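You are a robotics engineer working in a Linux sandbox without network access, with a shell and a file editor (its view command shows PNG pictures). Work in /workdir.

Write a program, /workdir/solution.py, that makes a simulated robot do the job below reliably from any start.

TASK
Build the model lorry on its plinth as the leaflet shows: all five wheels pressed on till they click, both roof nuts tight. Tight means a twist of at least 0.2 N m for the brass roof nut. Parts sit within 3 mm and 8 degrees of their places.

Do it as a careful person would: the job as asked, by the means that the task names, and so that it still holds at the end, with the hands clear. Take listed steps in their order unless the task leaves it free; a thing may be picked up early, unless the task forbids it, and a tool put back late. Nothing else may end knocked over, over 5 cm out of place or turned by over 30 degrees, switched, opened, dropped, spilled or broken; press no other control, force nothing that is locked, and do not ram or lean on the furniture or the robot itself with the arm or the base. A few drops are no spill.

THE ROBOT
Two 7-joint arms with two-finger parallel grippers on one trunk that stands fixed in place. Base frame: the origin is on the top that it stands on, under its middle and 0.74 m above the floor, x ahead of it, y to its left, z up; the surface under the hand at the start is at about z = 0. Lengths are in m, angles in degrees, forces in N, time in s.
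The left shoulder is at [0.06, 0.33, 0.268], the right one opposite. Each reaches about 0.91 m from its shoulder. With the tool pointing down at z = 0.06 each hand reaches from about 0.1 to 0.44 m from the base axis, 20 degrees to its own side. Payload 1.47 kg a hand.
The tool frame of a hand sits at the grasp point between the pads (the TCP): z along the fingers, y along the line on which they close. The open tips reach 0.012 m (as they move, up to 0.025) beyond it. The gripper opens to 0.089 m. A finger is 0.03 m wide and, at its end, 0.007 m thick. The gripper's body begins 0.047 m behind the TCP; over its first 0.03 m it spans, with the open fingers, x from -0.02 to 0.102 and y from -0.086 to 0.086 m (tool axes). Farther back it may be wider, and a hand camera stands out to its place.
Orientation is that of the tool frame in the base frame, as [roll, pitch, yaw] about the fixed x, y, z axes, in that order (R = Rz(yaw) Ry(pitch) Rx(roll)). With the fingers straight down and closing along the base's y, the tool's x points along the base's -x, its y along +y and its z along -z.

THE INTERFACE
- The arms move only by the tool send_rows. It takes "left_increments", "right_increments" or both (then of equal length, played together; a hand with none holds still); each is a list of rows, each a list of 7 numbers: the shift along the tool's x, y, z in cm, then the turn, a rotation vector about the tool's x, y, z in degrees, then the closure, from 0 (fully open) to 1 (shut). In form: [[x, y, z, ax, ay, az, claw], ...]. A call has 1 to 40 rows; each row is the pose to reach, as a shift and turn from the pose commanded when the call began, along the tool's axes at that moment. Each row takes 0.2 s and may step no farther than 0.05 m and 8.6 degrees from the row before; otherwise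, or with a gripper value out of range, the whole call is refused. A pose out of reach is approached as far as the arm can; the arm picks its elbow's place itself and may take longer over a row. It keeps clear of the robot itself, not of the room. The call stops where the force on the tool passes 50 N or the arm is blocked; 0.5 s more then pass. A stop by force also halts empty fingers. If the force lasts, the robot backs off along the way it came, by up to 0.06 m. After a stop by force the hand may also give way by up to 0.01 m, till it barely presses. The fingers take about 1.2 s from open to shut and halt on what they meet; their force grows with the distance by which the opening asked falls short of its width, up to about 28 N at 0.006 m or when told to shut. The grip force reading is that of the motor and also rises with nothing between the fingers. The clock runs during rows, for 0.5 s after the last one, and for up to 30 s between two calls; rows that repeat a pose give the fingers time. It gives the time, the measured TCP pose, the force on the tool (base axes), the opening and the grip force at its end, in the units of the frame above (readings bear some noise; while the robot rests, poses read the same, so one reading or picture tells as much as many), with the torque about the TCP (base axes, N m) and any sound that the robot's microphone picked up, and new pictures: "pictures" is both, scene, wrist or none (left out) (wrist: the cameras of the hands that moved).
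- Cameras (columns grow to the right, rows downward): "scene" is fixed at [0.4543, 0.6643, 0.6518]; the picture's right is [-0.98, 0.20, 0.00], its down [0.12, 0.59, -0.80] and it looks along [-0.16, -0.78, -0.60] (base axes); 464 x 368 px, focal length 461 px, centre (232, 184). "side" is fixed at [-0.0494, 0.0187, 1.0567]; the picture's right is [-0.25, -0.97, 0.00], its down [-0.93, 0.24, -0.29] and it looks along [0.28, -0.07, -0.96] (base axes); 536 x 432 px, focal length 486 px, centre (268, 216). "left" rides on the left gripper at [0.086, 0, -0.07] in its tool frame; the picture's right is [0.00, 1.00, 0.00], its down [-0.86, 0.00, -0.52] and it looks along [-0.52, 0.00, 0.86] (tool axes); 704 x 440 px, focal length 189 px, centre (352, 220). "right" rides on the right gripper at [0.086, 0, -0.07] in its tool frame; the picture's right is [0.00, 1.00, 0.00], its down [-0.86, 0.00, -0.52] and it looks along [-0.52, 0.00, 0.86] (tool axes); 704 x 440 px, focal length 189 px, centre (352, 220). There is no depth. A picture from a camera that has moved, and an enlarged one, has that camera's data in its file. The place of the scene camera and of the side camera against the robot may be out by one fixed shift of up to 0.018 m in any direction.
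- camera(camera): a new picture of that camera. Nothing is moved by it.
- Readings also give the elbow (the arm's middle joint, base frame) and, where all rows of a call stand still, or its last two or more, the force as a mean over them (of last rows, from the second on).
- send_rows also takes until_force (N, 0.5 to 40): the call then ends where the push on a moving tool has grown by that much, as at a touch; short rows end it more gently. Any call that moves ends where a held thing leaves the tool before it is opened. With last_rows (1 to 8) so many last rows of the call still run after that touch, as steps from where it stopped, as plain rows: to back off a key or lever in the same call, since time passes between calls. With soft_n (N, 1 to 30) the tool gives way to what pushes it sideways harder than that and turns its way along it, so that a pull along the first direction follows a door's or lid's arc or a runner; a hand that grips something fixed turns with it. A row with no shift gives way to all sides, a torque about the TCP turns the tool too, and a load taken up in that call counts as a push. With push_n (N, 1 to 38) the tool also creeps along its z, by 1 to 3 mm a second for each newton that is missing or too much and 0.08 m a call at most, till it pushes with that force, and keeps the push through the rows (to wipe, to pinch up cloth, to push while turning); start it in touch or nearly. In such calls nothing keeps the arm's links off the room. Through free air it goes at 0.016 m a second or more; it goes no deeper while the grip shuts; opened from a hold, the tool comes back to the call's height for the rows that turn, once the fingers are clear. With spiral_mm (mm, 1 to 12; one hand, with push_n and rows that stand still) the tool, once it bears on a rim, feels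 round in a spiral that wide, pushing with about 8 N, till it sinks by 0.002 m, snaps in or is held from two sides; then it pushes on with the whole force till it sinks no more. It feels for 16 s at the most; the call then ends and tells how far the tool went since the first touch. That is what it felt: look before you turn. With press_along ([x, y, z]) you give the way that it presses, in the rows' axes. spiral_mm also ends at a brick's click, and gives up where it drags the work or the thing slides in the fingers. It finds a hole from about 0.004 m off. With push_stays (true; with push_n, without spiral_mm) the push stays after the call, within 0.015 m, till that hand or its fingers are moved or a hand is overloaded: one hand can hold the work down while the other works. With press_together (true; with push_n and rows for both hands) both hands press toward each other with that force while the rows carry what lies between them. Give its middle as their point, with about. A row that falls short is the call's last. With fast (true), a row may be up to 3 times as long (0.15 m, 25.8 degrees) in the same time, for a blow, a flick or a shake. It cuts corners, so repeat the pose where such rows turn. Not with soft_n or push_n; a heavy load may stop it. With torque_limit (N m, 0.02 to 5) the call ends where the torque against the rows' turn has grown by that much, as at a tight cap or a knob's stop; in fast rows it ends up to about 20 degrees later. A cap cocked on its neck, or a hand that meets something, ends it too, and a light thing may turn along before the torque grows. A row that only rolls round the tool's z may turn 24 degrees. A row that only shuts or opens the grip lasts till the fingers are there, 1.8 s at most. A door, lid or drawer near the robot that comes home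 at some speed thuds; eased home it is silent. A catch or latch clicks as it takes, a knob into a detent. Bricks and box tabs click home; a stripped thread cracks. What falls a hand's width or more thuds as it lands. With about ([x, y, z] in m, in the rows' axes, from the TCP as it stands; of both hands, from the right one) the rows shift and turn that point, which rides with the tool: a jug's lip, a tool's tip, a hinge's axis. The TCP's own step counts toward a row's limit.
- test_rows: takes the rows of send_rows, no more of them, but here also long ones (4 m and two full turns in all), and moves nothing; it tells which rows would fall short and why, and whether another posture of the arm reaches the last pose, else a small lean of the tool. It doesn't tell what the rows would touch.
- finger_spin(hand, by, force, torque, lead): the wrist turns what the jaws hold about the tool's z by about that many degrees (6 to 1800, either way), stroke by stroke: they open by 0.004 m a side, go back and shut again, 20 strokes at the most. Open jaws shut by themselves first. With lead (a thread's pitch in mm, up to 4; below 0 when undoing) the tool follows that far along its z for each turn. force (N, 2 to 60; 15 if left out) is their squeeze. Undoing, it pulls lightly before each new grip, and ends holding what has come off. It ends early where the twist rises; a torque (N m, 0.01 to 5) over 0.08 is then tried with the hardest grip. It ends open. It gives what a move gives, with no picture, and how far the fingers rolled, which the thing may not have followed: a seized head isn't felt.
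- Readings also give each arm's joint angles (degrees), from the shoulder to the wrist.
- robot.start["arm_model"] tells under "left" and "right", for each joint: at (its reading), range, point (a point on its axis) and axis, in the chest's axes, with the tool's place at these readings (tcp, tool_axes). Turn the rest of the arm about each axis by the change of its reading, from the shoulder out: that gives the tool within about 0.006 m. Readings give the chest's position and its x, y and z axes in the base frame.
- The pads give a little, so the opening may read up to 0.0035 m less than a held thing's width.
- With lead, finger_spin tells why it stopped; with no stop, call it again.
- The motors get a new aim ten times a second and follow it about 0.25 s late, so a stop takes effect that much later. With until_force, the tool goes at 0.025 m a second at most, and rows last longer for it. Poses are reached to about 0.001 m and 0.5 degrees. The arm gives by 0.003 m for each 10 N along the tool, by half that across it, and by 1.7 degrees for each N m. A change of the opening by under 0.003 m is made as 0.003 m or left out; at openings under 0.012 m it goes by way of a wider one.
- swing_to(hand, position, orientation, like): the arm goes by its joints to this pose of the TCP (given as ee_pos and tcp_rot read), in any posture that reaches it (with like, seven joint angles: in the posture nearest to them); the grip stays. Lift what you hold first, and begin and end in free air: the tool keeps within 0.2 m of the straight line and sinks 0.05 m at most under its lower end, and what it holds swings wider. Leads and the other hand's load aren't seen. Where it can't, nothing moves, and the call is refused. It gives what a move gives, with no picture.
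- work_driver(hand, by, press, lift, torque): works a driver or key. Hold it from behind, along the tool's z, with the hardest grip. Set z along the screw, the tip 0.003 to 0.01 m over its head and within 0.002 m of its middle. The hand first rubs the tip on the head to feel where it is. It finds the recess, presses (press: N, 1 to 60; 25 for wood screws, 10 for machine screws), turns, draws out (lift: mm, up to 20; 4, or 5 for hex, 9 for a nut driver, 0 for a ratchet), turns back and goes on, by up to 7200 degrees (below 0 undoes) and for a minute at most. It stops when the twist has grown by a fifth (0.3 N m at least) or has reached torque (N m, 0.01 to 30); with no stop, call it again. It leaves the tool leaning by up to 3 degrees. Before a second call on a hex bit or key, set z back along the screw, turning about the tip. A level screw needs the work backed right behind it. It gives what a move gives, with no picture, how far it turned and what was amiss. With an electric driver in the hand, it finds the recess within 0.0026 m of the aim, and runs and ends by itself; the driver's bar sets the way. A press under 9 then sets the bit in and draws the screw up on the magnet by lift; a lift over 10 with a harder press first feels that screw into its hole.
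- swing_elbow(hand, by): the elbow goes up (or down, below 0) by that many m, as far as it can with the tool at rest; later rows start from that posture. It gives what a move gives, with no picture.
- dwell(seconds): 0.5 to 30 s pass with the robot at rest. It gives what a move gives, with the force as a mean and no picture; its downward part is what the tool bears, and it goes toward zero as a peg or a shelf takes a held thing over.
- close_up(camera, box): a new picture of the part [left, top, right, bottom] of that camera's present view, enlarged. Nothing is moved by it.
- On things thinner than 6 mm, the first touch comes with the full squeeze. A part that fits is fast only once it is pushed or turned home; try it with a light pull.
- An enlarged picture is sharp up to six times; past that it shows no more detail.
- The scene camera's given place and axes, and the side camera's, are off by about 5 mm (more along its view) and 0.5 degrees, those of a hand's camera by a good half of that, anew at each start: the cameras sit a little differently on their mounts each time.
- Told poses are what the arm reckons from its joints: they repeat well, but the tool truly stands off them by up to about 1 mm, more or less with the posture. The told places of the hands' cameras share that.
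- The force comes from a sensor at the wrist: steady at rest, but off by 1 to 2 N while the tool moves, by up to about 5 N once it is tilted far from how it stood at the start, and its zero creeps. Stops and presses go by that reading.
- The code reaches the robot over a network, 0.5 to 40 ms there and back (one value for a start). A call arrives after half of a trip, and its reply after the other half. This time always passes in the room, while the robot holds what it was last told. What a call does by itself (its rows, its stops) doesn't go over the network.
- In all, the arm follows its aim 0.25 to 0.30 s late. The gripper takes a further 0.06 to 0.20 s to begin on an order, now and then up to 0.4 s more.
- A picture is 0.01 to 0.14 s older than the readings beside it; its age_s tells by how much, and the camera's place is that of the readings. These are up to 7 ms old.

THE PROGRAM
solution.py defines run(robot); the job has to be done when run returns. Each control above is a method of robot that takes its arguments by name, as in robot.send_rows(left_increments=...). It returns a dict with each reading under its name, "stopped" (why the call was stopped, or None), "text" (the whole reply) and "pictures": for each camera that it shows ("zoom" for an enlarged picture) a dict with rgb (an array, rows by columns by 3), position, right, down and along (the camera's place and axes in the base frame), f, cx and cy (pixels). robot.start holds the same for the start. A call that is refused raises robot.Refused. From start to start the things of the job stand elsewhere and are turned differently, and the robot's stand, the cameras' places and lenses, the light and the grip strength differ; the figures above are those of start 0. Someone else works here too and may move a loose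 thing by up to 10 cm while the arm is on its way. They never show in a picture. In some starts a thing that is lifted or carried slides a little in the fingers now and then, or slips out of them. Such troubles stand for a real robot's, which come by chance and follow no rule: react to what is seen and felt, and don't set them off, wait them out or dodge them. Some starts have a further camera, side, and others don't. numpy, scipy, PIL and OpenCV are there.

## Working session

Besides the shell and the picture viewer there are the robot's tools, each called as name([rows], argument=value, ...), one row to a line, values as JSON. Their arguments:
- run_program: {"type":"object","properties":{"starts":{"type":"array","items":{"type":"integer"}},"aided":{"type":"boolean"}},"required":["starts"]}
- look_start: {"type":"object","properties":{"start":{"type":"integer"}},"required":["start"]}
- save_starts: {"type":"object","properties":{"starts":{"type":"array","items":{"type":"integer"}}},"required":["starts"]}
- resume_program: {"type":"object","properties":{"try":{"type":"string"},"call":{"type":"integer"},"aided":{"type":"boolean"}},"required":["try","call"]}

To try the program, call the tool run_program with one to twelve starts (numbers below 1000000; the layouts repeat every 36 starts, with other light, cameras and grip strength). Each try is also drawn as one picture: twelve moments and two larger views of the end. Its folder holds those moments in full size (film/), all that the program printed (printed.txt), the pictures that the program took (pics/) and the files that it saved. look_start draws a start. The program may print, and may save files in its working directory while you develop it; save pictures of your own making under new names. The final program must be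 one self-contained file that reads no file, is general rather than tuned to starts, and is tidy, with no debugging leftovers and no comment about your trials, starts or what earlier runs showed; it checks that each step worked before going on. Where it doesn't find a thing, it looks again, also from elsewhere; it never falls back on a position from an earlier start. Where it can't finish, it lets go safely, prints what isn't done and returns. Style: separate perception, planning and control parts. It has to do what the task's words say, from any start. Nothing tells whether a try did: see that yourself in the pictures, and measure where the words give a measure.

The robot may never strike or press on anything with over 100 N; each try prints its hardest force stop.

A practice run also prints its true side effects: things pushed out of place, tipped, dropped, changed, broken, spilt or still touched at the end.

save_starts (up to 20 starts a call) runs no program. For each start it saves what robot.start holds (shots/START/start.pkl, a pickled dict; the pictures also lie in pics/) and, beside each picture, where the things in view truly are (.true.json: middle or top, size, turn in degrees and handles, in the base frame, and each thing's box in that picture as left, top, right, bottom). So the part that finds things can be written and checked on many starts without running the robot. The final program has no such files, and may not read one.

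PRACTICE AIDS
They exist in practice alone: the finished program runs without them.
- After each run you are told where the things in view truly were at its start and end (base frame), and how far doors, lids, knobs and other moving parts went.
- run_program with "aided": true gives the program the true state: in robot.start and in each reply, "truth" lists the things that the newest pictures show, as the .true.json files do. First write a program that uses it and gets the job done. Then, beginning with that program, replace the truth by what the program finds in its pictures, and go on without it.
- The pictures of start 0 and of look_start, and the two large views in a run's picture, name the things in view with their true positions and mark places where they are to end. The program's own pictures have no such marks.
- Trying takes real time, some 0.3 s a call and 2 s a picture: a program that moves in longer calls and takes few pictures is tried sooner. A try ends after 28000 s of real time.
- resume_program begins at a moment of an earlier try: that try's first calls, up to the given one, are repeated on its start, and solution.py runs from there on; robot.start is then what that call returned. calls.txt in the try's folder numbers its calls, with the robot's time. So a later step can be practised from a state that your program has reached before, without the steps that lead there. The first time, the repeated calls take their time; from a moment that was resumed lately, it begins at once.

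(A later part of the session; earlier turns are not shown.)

```bash
cd /workdir && ls && wc -l src/*.py
```

```text
brief.py
dev_tools.py
ed.py
exp
lab.py
log.txt
mk.sh
mont.py
off.py
old_solution.py
pics
runs
shots
solution.py
src
src_old
start0
v
   300 src/a_geometry.py
   139 src/b1_shapes.py
    53 src/b2_robot.py
   254 src/b3_kit.py
   233 src/c1_edges.py
    57 src/c2_search.py
    62 src/c3_room.py
   162 src/c4_bench.py
    97 src/d1_kinematics.py
   200 src/d2_reach.py
   337 src/d3_planner.py
   206 src/e1_arm.py
   112 src/f1_scout.py
   251 src/f2_fitter.py
   136 src/f3_builder.py
  2599 total
```

```bash
cd /workdir && cat src/d3_planner.py
```

```text
TAKING_PLAY = 5 * MM
LEAVING_PLAY = 3.5 * MM
SQUEEZE_OPENING = 76 * MM
NUT_WIDTH = 24.2 * MM
NUT_OPENING = 35 * MM


def opened(width, play):
    """The opening that leaves so much play on each side of a width; the gripper has no small ones."""
    return min(max(width + 2 * play, 13 * MM), FULL_OPENING)


def footprint(points):
    return cv2.convexHull(points[:, :2].astype(np.float32))


@lru_cache(maxsize=None)
def holds_cleanly(kind, grasp):
    """Whether nothing but the pads touches the part."""
    return draw_hand(grasp.width + MM).distance(carry(inverse(grasp.tool), kind.shape.surface)) > -0.1 * MM


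class Berth:
    """A part as it lies, or as it is to be set down in a place, and the ways in which a hand can attend to it there."""

    def __init__(self, reach, part, place=None):
        self.reach, self.part, self.place = reach, part, place
        self.threaded = bool(place and place.threaded)
        where = reach.bench.where(place, 0 if self.threaded else place.short * MM) if place else part.pose
        self.poses = where @ part.kind.twins
        self.others = reach.bench.surface(carry(where, part.kind.shape.middle), part.family)
        if place and not place.way[2]:
            outside = reach.bench.where(place, (place.entry + 7) * MM)
            self.others = np.vstack([self.others, self.others + where[:3, 3] - outside[:3, 3]])
        moved = inverse(part.pose) if part.load else None
        self.all = skyline(np.vstack([self.others, carry(where, part.kind.shape.surface)] + [
            carry(where @ moved @ thing.pose, thing.kind.shape.surface) for thing in part.family[1:]]))
        self.others = skyline(self.others)
        self._crowding, self._stands = {}, {}

    def awkwardness(self, grasps):
        """For each grasp and each twin, the cost of how far the hand leans and of how low its camera looks from."""
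        tools = np.array([grasp.tool for grasp in grasps])
        rising = np.einsum("tj,njk->ntk", self.poses[:, 2, :3], tools[:, :3, :3])
        lean, camera = np.arccos(np.clip(-rising[..., 2], -1, 1)), rising @ CAMERA[:3, 3]
        allowed = (lean < 62 * DEG) & (camera > 0.03)
        if self.threaded:
            allowed &= (lean < 2 * DEG) & (np.abs(tools[:, :2, 3]).max(1, keepdims=True) < 0.1 * MM)
        return np.where(allowed, 0.15 * (lean / (15 * DEG)) ** 1.3 + 15 * np.maximum(0.066 - camera, 0), np.inf)

    def tools(self, grasp):
        """The tool poses at which the hand has room for a grasp, each with its cost, the least awkward first."""
        costs = self.awkwardness([grasp])[0]
        wide = opened(grasp.width, LEAVING_PLAY if self.place else TAKING_PLAY)
        for twin in np.argsort(costs)[:np.count_nonzero(costs < costs.min() + 0.5)]:
            tool = self.poses[twin] @ grasp.tool
            if (grasp, twin) not in self._crowding:
                cost = crowding(tool, wide, self.all)
                self._crowding[grasp, twin] = cost if cost == np.inf else max(cost, crowding(tool, grasp.width, self.others))
            if self._crowding[grasp, twin] < np.inf:
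                yield tool, costs[twin] + self._crowding[grasp, twin]

    def stands(self, arm, wrist, grasps):
        """The best stand for each of those grasps that have one."""
        known = self._stands.setdefault((arm, wrist), {})
        asked = [(grasp, tool, cost) for grasp in grasps if grasp not in known for tool, cost in self.tools(grasp)]
        found = {grasp: [] for grasp in grasps if grasp not in known}
        for (grasp, _, cost), stand in zip(asked, self.reach.stands(arm, wrist, [tool for _, tool, _ in asked])):
            if stand:
                stand.cost += cost
                found[grasp].append(stand)
        known.update({grasp: cheapest(with_sweeps(all_round) if self.threaded else all_round)
                      for grasp, all_round in found.items()})
        return {grasp: known[grasp] for grasp in grasps if known[grasp]}


def shortlist(*berths, bearable=np.isfinite):
    """The grasps for which the hand has room at all of some berths, with their costs: the best first, a few of a family."""
    kind, listed = berths[0].part.kind, Counter()
    bounds = [grasp.flaw for grasp in kind.grasps] + sum(berth.awkwardness(kind.grasps).min(1) for berth in berths)
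    queue = sorted((bounds[index], index, False) for index in np.flatnonzero(bounds < np.inf))
    while queue and bearable(queue[0][0]):
        cost, index, checked = heapq.heappop(queue)
        grasp = kind.grasps[index]
        if listed[grasp.family] == 2:
            continue
        if checked:
            listed[grasp.family] += 1
            yield cost, grasp
        elif all(any(berth.tools(grasp)) for berth in berths) and holds_cleanly(kind, grasp):
            cost = grasp.flaw + sum(next(berth.tools(grasp))[1] for berth in berths)
            heapq.heappush(queue, (cost, index, True))


@dataclass(eq=False)
class Move:
    """One hand takes a part with a grasp, at a stand, and sets it down in a place."""
    part: Thing
    grasp: Grasp
    stand: Stand
    place: Place
    cost: float


class Planner:
    """Chooses which part is brought how, and where a hand has to stand to make it fast."""

    def __init__(self, bench, reach):
        self.bench = bench
        self.reach = reach

    def transfer(self, first, second, limit=np.inf):
        """The best way for one hand from one berth to another. The first berth is the one asked first."""
        best, ranked = None, shortlist(first, second, bearable=lambda cost: cost < limit)
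        sizes = itertools.chain([2], itertools.repeat(8))
        while chunk := list(itertools.islice(ranked, next(sizes))):
            for surcharge, arm, wrist in self.reach.modes():
                here = first.stands(arm, wrist, [grasp for cost, grasp in chunk if cost + surcharge < limit])
                for grasp, stand in second.stands(arm, wrist, list(here)).items():
                    cost = surcharge + grasp.flaw + here[grasp].cost + stand.cost
                    if cost < limit:
                        best, limit = Move(first.part, grasp, here[grasp], second.place, cost), cost - 0.05
        return best

    def next_move(self, parts, place):
        """The move that brings one of some parts to a place, or else to where it can be taken up better."""
        goals = {part: Berth(self.reach, part, place) for part in parts}
        starts = {part: Berth(self.reach, part) for part in parts}
        best = None
        for part in parts:
            if not best or best.cost > 0.9:
                best = self.transfer(starts[part], goals[part], best.cost if best else np.inf) or best
        for part in parts:
            if not best or best.cost > 3:
                best = cheapest([best, self.relay(starts[part], goals[part])])
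        return best

    def relay(self, start, goal):
        """A move to a stop from which the goal can be gained; failing that, one that brings the part nearer to upright."""
        part, moves, turns = start.part, [], []
        upright = part.bearer or part.pose[2, 2] > 0.9
        for stop in self.stops(part, part.kind.rests[:1] if upright else part.kind.rests):
            between = Berth(self.reach, part, stop)
            if move := self.transfer(start, between):
                onward = self.transfer(goal, between)
                move.cost += 1 + (onward.cost if onward else 20 - 5 * stop.axes[2, 2])
                if onward:
                    moves.append(move)
                elif stop.axes[2, 2] > start.poses[:, 2, 2].max() + 0.3:
                    turns.append(move)
            if len(moves) == 3:
                break
        return cheapest(moves + turns)

    def stops(self, part, rests, reserved=()):
        """Places where a part can be put down for a while: its kind's empty slots, and open spots on the table."""
        kind, spots = part.kind, self.open_spots(part, reserved)
        yield from (slot for slot in SLOTS if slot.kind is kind and self.bench.bearer(slot) in self.bench.placed
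                    and not self.bench.occupant(slot))
        for rest in rests:
            round_ = kind.turns > 2 and abs(rest[2, 2]) > 0.9
            for spot, yaw in itertools.product(spots, [0] if round_ else np.arange(0, 360, 45) * DEG):
                if kind.turns == 1 or rest[2, 2] < 0.9 or yaw < np.pi:
                    where = pose(spot, turn(Z, yaw)) @ shifted(rest, -carry(rest, kind.shape.middle) * [1, 1, 0])
                    yield Place(kind, None, where[:3, 3] / MM, 3, where[:3, :3])

    def open_spots(self, part, reserved, count=4):
        """A few spots, well apart and off any reserved ground, with room for a part and easy for both arms to reach."""
        radius = part.kind.shape.radius
        spots = self.bench.room.open_spots(radius + 0.02)
        taken = [*reserved, *(footprint(thing.corners) for thing in self.bench.standing if thing is not part)]
        room = -np.array([max(cv2.pointPolygonTest(each, spot[:2], True) for each in taken) for spot in spots]) - radius
        from_feet = np.linalg.norm(spots[:, None] - FEET, axis=-1)
        costs = (from_feet[:, 1:].max(1) - 6 * np.minimum(room, 0.07) - 3 * np.minimum(from_feet.min(1), 0.26))
        chosen = []
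        for index in np.argsort(costs):
            if room[index] > 0.025 and all(np.linalg.norm(spots[index] - spot) > 0.09 for spot in chosen):
                chosen.append(spots[index])
        return chosen[:count]

    def putting(self, arm, place):
        """The stand at which an arm can set down in a place what it holds."""
        return Berth(self.reach, arm.held, place).stands(arm, Chain.wrist(arm.posture), [arm.grasp]).get(arm.grasp)

    def stowing(self, arm):
        """Places where an arm can be rid of what it holds: a slot, a steady rest, or at worst just as it is held."""
        part = arm.held
        stops = self.stops(part, [*part.kind.rests, part.kind.resting(part.pose[:3, :3])])
        for _, alike in itertools.groupby(stops, key=lambda stop: stop.bearer):
            yield from itertools.islice((stop for stop in alike if self.putting(arm, stop)), 1)

    def squeezing(self, step):
        """A stand with one fingertip on a wheel's hub, just under the axle, and the other behind the deck's pins."""
        side, chassis = step.way[1], self.bench.chassis
        tilt = turn(X, -side * 21 * DEG)
        hub = np.array([step.spot[0], side * 49, AXLE_LEVEL - 5.5]) * MM
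        middle = hub + tilt @ [0, -side * 0.0285, tip_reach(0.056)]
        tools = [chassis.pose @ pose(middle, tilt @ hand_down(yaw)) for yaw in (0, np.pi)]
        return self.reach.best_stand(tools, SQUEEZE_OPENING, self.bench.surface(tools[0][:3, 3], chassis.family))

    def _all_round(self, step, height):
        spot = self.bench.where(step, height)[:3, 3]
        return [pose(spot, hand_down(yaw)) for yaw in np.arange(0, 360, 15) * DEG]

    def pressing(self, step):
        """A stand with the shut fingertips a little above the steering wheel."""
        tools = self._all_round(step, 17 * MM + tip_reach(0))
        return self.reach.best_stand(tools, 0, self.bench.surface(tools[0][:3, 3]))

    def screwing(self, step):
        """A stand with the fingers round a nut, well off the roof."""
        tools = self._all_round(step, 6 * MM + tip_reach(NUT_WIDTH))
        return self.reach.best_stand(tools, NUT_OPENING, np.zeros((0, 3)), turning=True)


class Arranger:
    """Plans the moves that make room for the arms: the chassis or a rack is shifted, or a part is put aside."""

    def __init__(self, bench, reach, planner):
        self.bench = bench
        self.reach = reach
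        self.planner = planner

    def better_site(self, steps):
        """The next move toward having the chassis, shifted as little as will do, where the arms can see to some steps.

        None if it stands well as it is, or if no such site is near.
        """
        chassis, steps = self.bench.chassis, list(steps)
        if self._workable(steps):
            return None
        span = np.arange(-5, 6) * 0.02
        for site, swept, blockers in self._sites(chassis, itertools.product(span, span, np.arange(-4, 5) * 15 * DEG)):
            away = dict.fromkeys(blockers)
            with self.bench.supposing({chassis: site, **away}):
                workable = self._workable(steps)
            with self.bench.supposing(away):
                slide = workable and self._sliding(chassis, site)
            if slide and (move := self._removal(blockers, swept) if blockers else slide):
                return move
        return None

    def _workable(self, steps):
        """Whether all of some steps are in easy reach. One that is not is put first, to be asked first next time."""
        hard = next((step for step in steps if not self._in_easy_reach(step)), None)
        steps.sort(key=lambda step: step is not hard)
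        return hard is None

    def _in_easy_reach(self, step):
        on_bed = next(each for each in LEAFLET if each.kind is BED).pose() if step.bearer is BED else np.eye(4)
        where = on_bed @ step.pose()
        direct = Place(step.kind, CHASSIS, where[:3, 3] / MM, step.entry, where[:3, :3], step.way, step.short)
        if step.kind is WHEEL and not ((stand := self.planner.squeezing(step)) and stand.cost < 1.6):
            return False
        berth = Berth(self.reach, Thing(step.kind), direct)
        ranked = list(itertools.islice(shortlist(berth), 6))
        grasps = [grasp for cost, grasp in ranked if cost < min(ranked[0][0] + 0.12, 1.0)]
        return any(stand.cost < 1.5 for _, arm, wrist in self.reach.modes() if not wrist
                   for stand in berth.stands(arm, wrist, grasps).values())

    def effort(self, part):
        """The least cost at which a hand can take a part where it lies."""
        berth = Berth(self.reach, part)
        grasps = [grasp for _, grasp in itertools.islice(shortlist(berth), 30)]
        return min((surcharge + grasp.flaw + stand.cost for surcharge, arm, wrist in self.reach.modes()
                    for grasp, stand in berth.stands(arm, wrist, grasps).items()), default=np.inf)

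    def towing(self, rack):
        """A move that draws a rack a little aside, if that makes it much easier to take what it holds."""
        def hardest(site):
            with self.bench.supposing({rack: site}):
                return max(map(self.effort, rack.load), default=0)

        shifts = [(*(0.038 * turn(Z, bearing) @ X)[:2], yaw) for bearing in np.arange(8) * 45 * DEG
                  for yaw in (0, 20 * DEG, -20 * DEG)]
        limit = min(hardest(rack.pose) - 0.8, 9)
        sites = [(hardest(site), site) for site, _, blockers in self._sites(rack, shifts) if limit > 1 and not blockers]
        moves = (self._sliding(rack, site) for cost, site in sorted(sites, key=lambda each: each[0]) if cost < limit)
        return next(filter(None, moves), None)

    def clearing(self, part):
        """A move that takes away a neighbour which keeps the hands from a part."""
        near = sorted((thing for thing in self.bench.standing if thing is not part and thing.kind not in BASES),
                      key=lambda thing: np.linalg.norm(thing.middle - part.middle))[:4]
        for count in range(1, 5) if self.effort(part) == np.inf else ():
            for group in itertools.combinations(near, count):
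                with self.bench.supposing(dict.fromkeys(group)):
                    helps = self.effort(part) < np.inf
                if helps and (move := self._removal(group, footprint(cuboid(part.middle, 0.1)))):
                    return move
        return None

    def _removal(self, parts, reserved):
        """A move that puts one of some parts on an open spot, off some reserved ground."""
        for part in parts:
            start = Berth(self.reach, part)
            for stop in itertools.islice(self.planner.stops(part, [part.kind.resting(part.pose[:3, :3])], [reserved]), 12):
                if move := self.planner.transfer(start, Berth(self.reach, part, stop)):
                    return move
        return None

    def _sites(self, thing, shifts):
        """Of some shifts and turns of a thing, those that only loose parts hinder, the least troublesome first.

        For each: the site, the ground that is swept on the way there, and those parts.
        """
        home, sole = thing.pose, thing.kind.shape.surface[::7]
        sole = sole[sole[:, 2] < sole[:, 2].min() + MM]
        others = {other: footprint(other.corners) for other in self.bench.standing if other is not thing}

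        def room(site):
            spots = carry(site, sole)
            return min(np.linalg.norm(spots[:, None] - FEET, axis=-1).min() - 0.063, spots[:, 0].min() - 0.05,
                       self.bench.room.clearance(spots + 0.01 * Z).min())

        found = []
        for x, y, yaw in shifts:
            way = [pose(home[:3, 3] + [share * x, share * y, 0], turn(Z, share * yaw) @ home[:3, :3]) for share in (0, 0.5, 1)]
            swept = footprint(np.vstack([carry(site, thing.kind.shape.corners) + offset
                                         for site, margin in zip(way, (0, 5, 12)) for offset in cuboid(0, margin * MM)]))
            blockers = [other for other, ground in others.items() if cv2.intersectConvexConvex(swept, ground)[0] > 0]
            if all(other.kind not in BASES for other in blockers) and min(map(room, way[1:])) > min(room(home), 0.012):
                found.append((np.hypot(np.hypot(x, y), 0.1 * yaw) + 0.04 * len(blockers), way[-1], swept, blockers))
        return [each[1:] for each in sorted(found, key=lambda each: each[0])]

    def _sliding(self, thing, site):
        """A move of the chassis or a rack that the hand can make without leaving the table."""
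        place = Place(thing.kind, None, site[:3, 3] / MM, 0, site[:3, :3])
        start, goal = Berth(self.reach, thing), Berth(self.reach, thing, place)
        for _, grasp in itertools.islice(shortlist(start, goal), 12):
            for _, arm, wrist in self.reach.modes():
                here, there = (berth.stands(arm, wrist, [grasp]).get(grasp) for berth in (start, goal))
                if here and there and grasp.flaw < 0.5 and np.abs(here.above - there.above).max() < 100 * DEG:
                    return Move(thing, grasp, here, place, here.cost + there.cost)
        return None
```

```bash
cd /workdir && cat src/e1_arm.py src/f1_scout.py
```

```text
# ======================================================================================
# Control
# ======================================================================================

TOUCH = 4.0


class Setback(Exception):
    """Something went wrong that another approach may mend."""


class Upset(Setback):
    """A thing is not where it was, through no fault of the approach."""


class DeadEnd(Setback):
    """No plan is to be found as things stand."""


class Arm:
    """One arm with its gripper and its camera."""

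    def __init__(self, robot, side):
        self.robot = robot
        self.side = side
        self.chain = Chain(robot.start, side)
        self.whole_picture = robot.start["pictures"][side]
        self.reading = robot.start
        self.aim = self.tool
        self.claw = 0.0
        self.mount = CAMERA
        self.calibrated = False
        self.clicks = 0
        self.stand = None
        self.grasp = None
        self.palm = Thing(Kind("hand", Shape(), "dark"))
        self.palm.put(self.tool)

    @property
    def tool(self):
        axes = Rotation.from_euler("xyz", self.reading[self.side + "_tcp_rot"], degrees=True).as_matrix()
        return pose(self.reading[self.side + "_ee_pos"], axes)

    @property
    def posture(self):
        return np.array(self.reading[self.side + "_joint angles"]) * DEG

    @property
    def opening(self):
        return self.reading[self.side + "_grip_width"]

    @property
    def force(self):
        return np.array(self.reading[self.side + "_wrist_force"])

    @property
    def held(self):
        return self.palm.load[0] if self.palm.load else None

    def _note(self, reply, aim):
        """Keep a reply, and the pose from which the robot will count the next rows. Tells why it stopped, if it did."""
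        self.reading = reply
        self.palm.put(self.tool)
        self.clicks += "snap" in str(reply.get("heard"))
        self.aim = self.tool if reply["stopped"] or gap(aim, self.tool)[0] > 12 * MM else aim
        part = self.held
        if part and ("left the tool" in str(reply["stopped"]) or self.opening < self.grasp.width - 6 * MM):
            part.lose()
            raise Upset(f"the {part.kind.name} slipped from the {self.side} hand")
        return reply["stopped"]

    def _rows(self, twists):
        rows = [[*map(float, twist[:3] * 100), *map(float, twist[3:] / DEG), self.claw] for twist in twists]
        return {self.side + "_increments": rows}

    def _send(self, twists, aim, **options):
        return self._note(self.robot.send_rows(**self._rows(twists), **options), aim)

    def _twists(self, targets, stride):
        twists = [np.zeros(6)]
        for target in targets:
            leg = to_twist(inverse(self.aim) @ target) - twists[-1]
            count = np.ceil(max(np.linalg.norm(leg[:3]) / stride, np.linalg.norm(leg[3:]) / (8 * DEG), 1))
            twists += list(twists[-1] + np.linspace(0, 1, min(int(count), 40 // len(targets)) + 1)[1:, None] * leg)
        return twists[1:]

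    def reaches(self, *targets):
        return "short by" not in self.robot.test_rows(**self._rows(self._twists(targets, 30 * MM)))["text"]

    def move(self, *targets, stride=30 * MM, **options):
        """Go in straight lines through some poses."""
        return self._send(self._twists(targets, stride), targets[-1], **options)

    def roll(self, angle, stride=23 * DEG, **options):
        """Turn about the fingers' axis."""
        twists = np.linspace(0, angle, int(abs(angle) / stride) + 2)[1:, None] * np.eye(6)[5]
        return self._send(twists, self.aim @ from_twist(twists[-1]), **options)

    def stay(self, rows):
        return self._send(np.zeros((rows, 6)), self.aim)

    def swing(self, posture):
        target = self.chain.forward(posture[None])[0][0]
        angles = Rotation.from_matrix(target[:3, :3]).as_euler("xyz", degrees=True)
        reply = self.robot.swing_to(hand=self.side, position=target[:3, 3].tolist(), orientation=angles.tolist(),
                                    like=(posture / DEG).tolist())
        return self._note(reply, target)

    def grip(self, opening):
        self.claw = float(np.clip(1 - opening / FULL_OPENING, 0, 1))
        self.stay(2)

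    def closes_on(self, width):
        """Shut the fingers. Tells whether they met something that wide."""
        self.grip(0)
        trace("grip", self, width)
        return max(width - 4 * MM, 0.2 * MM) < self.opening < width + 2 * MM

    def _view(self, picture):
        return View(picture["rgb"], self.tool @ self.mount, picture["f"], (picture["cx"] - 0.5, picture["cy"] - 0.5),
                    (draw_hand(round(self.opening, 4)), self.tool))

    def look(self):
        return self._view(self.robot.camera(camera=self.side)["pictures"][self.side])

    def look_at(self, points):
        """An enlarged picture that takes in the points."""
        whole = self.whole_picture
        size = np.array(whole["rgb"].shape[1::-1])
        local = carry(inverse(self.tool @ self.mount), points)
        pixels = (whole["cx"], whole["cy"]) + whole["f"] * local[:, :2] / np.maximum(local[:, 2:], 0.01)
        low, high = np.clip([pixels.min(0), pixels.max(0)], 0, size)
        half = size / 2 * np.clip(((high - low) / size).max(), 1 / 6, 1)
        middle = np.clip((low + high) / 2, half, size - half)
        box = np.rint(np.r_[middle - half, middle + half]).astype(int).tolist()
        return self._view(self.robot.close_up(camera=self.side, box=box)["pictures"]["zoom"])

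    def calibrate(self):
        """Learn how the camera sits, from a close look at the empty fingers."""
        self.grip(50 * MM)
        tip = tip_reach(self.opening)
        view = self.look_at(carry(self.tool, cuboid((0, 0, tip - 0.018), (0.02, 0.039, 0.022))))
        fit = find_mount(view, self.tool, self.opening)
        trace("mount", fit)
        if fit.support > 0.7:
            self.mount, self.calibrated = fit.pose, True


class Pilot:
    """Gets the arms about, one at a time; the one at work is first in the list."""

    def __init__(self, arms, reach):
        self.arms = arms
        self.reach = reach

    @staticmethod
    def go(arm, *targets, **options):
        """A move in straight lines that has to arrive."""
        stopped = arm.move(*targets, **options)
        if gap(arm.tool, targets[-1])[0] > 3 * MM:
            raise Setback(f"the {arm.side} hand did not arrive: {stopped}")

    @staticmethod
    def rise(arm):
        """Leave the work straight upward, then by the way that the hand came."""
        if arm.tool[2, 3] < TRAVEL_LEVEL - 0.01:
            level, retreat = TRAVEL_LEVEL, np.zeros(3)
            if arm.stand:
                level, retreat = arm.stand.hover[2, 3], (arm.stand.gate - arm.stand.tool)[:3, 3] * [1, 1, 0]
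            arm.move(raised(arm.aim, level), raised(shifted(arm.aim, retreat), TRAVEL_LEVEL))

    def fly(self, arm, goal):
        """Swing an arm to a posture. Where the robot refuses a leg, a route that begins otherwise is sought."""
        refused = []
        for _ in range(6):
            routes = (route for route in self.reach.routes(arm, goal)
                      if not any(np.allclose(leg, route[0], atol=2 * DEG) for leg in refused))
            try:
                for leg in next(routes):
                    if stopped := arm.swing(leg):
                        raise Setback(f"the {arm.side} arm was stopped: {stopped}")
                return
            except arm.robot.Refused:
                refused.append(leg)
            except StopIteration:
                break
        raise Setback(f"no way for the {arm.side} arm")

    def park(self, arm):
        self.rise(arm)
        if np.abs(arm.posture - Chain.PARKED)[:6].max() > 15 * DEG:
            self.fly(arm, arm.chain.parked(arm.posture, bool(arm.held)))

    def travel(self, stand):
        """Bring an arm to the gate of a stand, with the other one out of the way."""
        arm = stand.arm
        self.arms.sort(key=lambda each: each is not arm)
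        self.park(self.arms[1])
        self.rise(arm)
        arm.stand = stand
        if np.abs(arm.posture - stand.above).max() > 2 * DEG:
            self.fly(arm, stand.above)
        if stand.tool[2, 3] < TRAVEL_LEVEL and not arm.reaches(stand.hover, stand.tool):
            raise Setback(f"the {arm.side} hand cannot get down there")


# ======================================================================================
# The job
# ======================================================================================

def frame(thing, margin=8 * MM):
    """Points that a picture has to take in to show a thing."""
    corners = carry(thing.pose, thing.kind.shape.corners)
    return np.vstack([corners + offset for offset in cuboid((0, 0, 0), margin)])


class Scout:
    """Finds the things, at the start and whenever one is not where it was."""

    FIRST_LOOKS = ((0.3, 0.08), (0.3, -0.33))
    MORE_LOOKS = ((0.5, -0.15), (0.25, -0.55), (0.5, -0.5), (0.16, -0.05), (0.5, 0.2), *FIRST_LOOKS)

    def __init__(self, bench, reach, pilot):
        self.bench = bench
        self.reach = reach
        self.pilot = pilot
        self.vantages = []

    def survey(self):
        """Map the room from above, and go on looking until the whole kit is found."""
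        for spot in self.FIRST_LOOKS:
            for stand in list(itertools.islice(self.reach.lookouts(np.r_[spot, 0]), 3)):
                self.look_from(stand)
        self.bench.room.settle()
        self.search()
        self.look_behind(self.bench.standing)

    def search(self, needed=()):
        """Look for what is newly lost, and anew for kinds that are needed: where it was last seen, then all over."""
        sought = [thing for thing in self.bench.lost if not thing.searches or thing.kind in needed]
        last_seen = [thing.last_seen[:2, 3] for thing in sought if thing.last_seen is not None]
        earlier = max((thing.searches for thing in sought), default=0)
        aside = turn(Z, 2.4 * earlier) @ X * (0.07 if earlier else 0)
        for spot in (*last_seen, *self.MORE_LOOKS) if sought else ():
            for stand in list(itertools.islice(self.reach.lookouts(np.r_[spot, 0] + aside), 3)):
                if any(thing.mounting is None for thing in sought):
                    self.look_from(stand)
                    self.bench.room.settle()
        for thing in sought:
            thing.searches += 1
        self.look_behind([thing for thing in sought if thing in self.bench.standing])

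    def look_behind(self, things):
        """Look from above things that stand near something tall, then from beyond that: it may leave the hand room."""
        for thing, distances in itertools.product(things, ([0], [0.26, 0.2, 0.14])):
            crest = self.bench.room.crest(thing.middle, thing.kind.shape.radius + 0.075)
            if crest is not None:
                outward = unit((crest - thing.middle) * [1, 1, 0])
                spots = [thing.middle * [1, 1, 0] + distance * outward for distance in distances]
                if all(np.linalg.norm(spots[0] - other) > 0.08 for other in self.vantages):
                    self.vantages.append(spots[0])
                    any(map(self.look_from, itertools.islice(self.reach.vantages(spots, outward), 3)))
                    self.bench.room.settle()

    def look_from(self, stand):
        """Scan the table from a stand. Tells whether the hand got there."""
        try:
            self.pilot.travel(stand)
        except Setback:
            return False
        self.scan(stand.arm)
        return True

    def scan(self, arm):
        if not arm.calibrated and not arm.held:
            arm.calibrate()
        view = arm.look()
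        self.bench.forget_moved(view)
        closer = []
        for points in self.bench.strangers(view):
            done = any(each.focal > 3 * view.focal and each.inside(each.project(points)).all() for each in closer)
            if self.bench.lost and not done and not self.bench.explains(view, points.mean(0)):
                closer.append(arm.look_at(points))
                self.bench.identify(closer[-1])
        for thing in self.bench.lost:
            self.try_haunts(arm, view, thing)
        self.bench.map_room(view)

    def try_haunts(self, arm, view, thing):
        """See whether a lost thing is in or on another one after all, where it makes no patch of its own."""
        for mounting, bearer in thing.haunts:
            if bearer is None or bearer in self.bench.placed:
                thing.put(mounting, bearer)
                if view.inside(view.project(thing.middle), 60):
                    if self.bench.measure(arm.look_at(frame(thing)), thing, ASKEW if bearer else LOOSE, needed=0.48):
                        return
                thing.put(None)

    def glance(self, arm):
        """Make sure, before the hand goes down, that nothing round it has been moved."""
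        if moved := self.bench.forget_moved(arm.look()):
            raise Upset(f"the {moved[0].kind.name} has been moved")

    def inspect(self, arm, part, spread):
        """Take a close look at a part that has to be there, and at what it rests on."""
        view = arm.look_at(frame(part, (25 if part.bearer else 8) * MM))
        if part.bearer:
            self.bench.measure(view, part.root, LOOSE)
        self.check(view, part, spread if part.bearer else LOOSE)

    def check(self, view, thing, spread):
        """Measure a thing that has to be there."""
        if not self.bench.measure(view, thing, spread):
            thing.mark()
            thing.lose()
            raise Setback(f"the {thing.kind.name} is not where it was")
```

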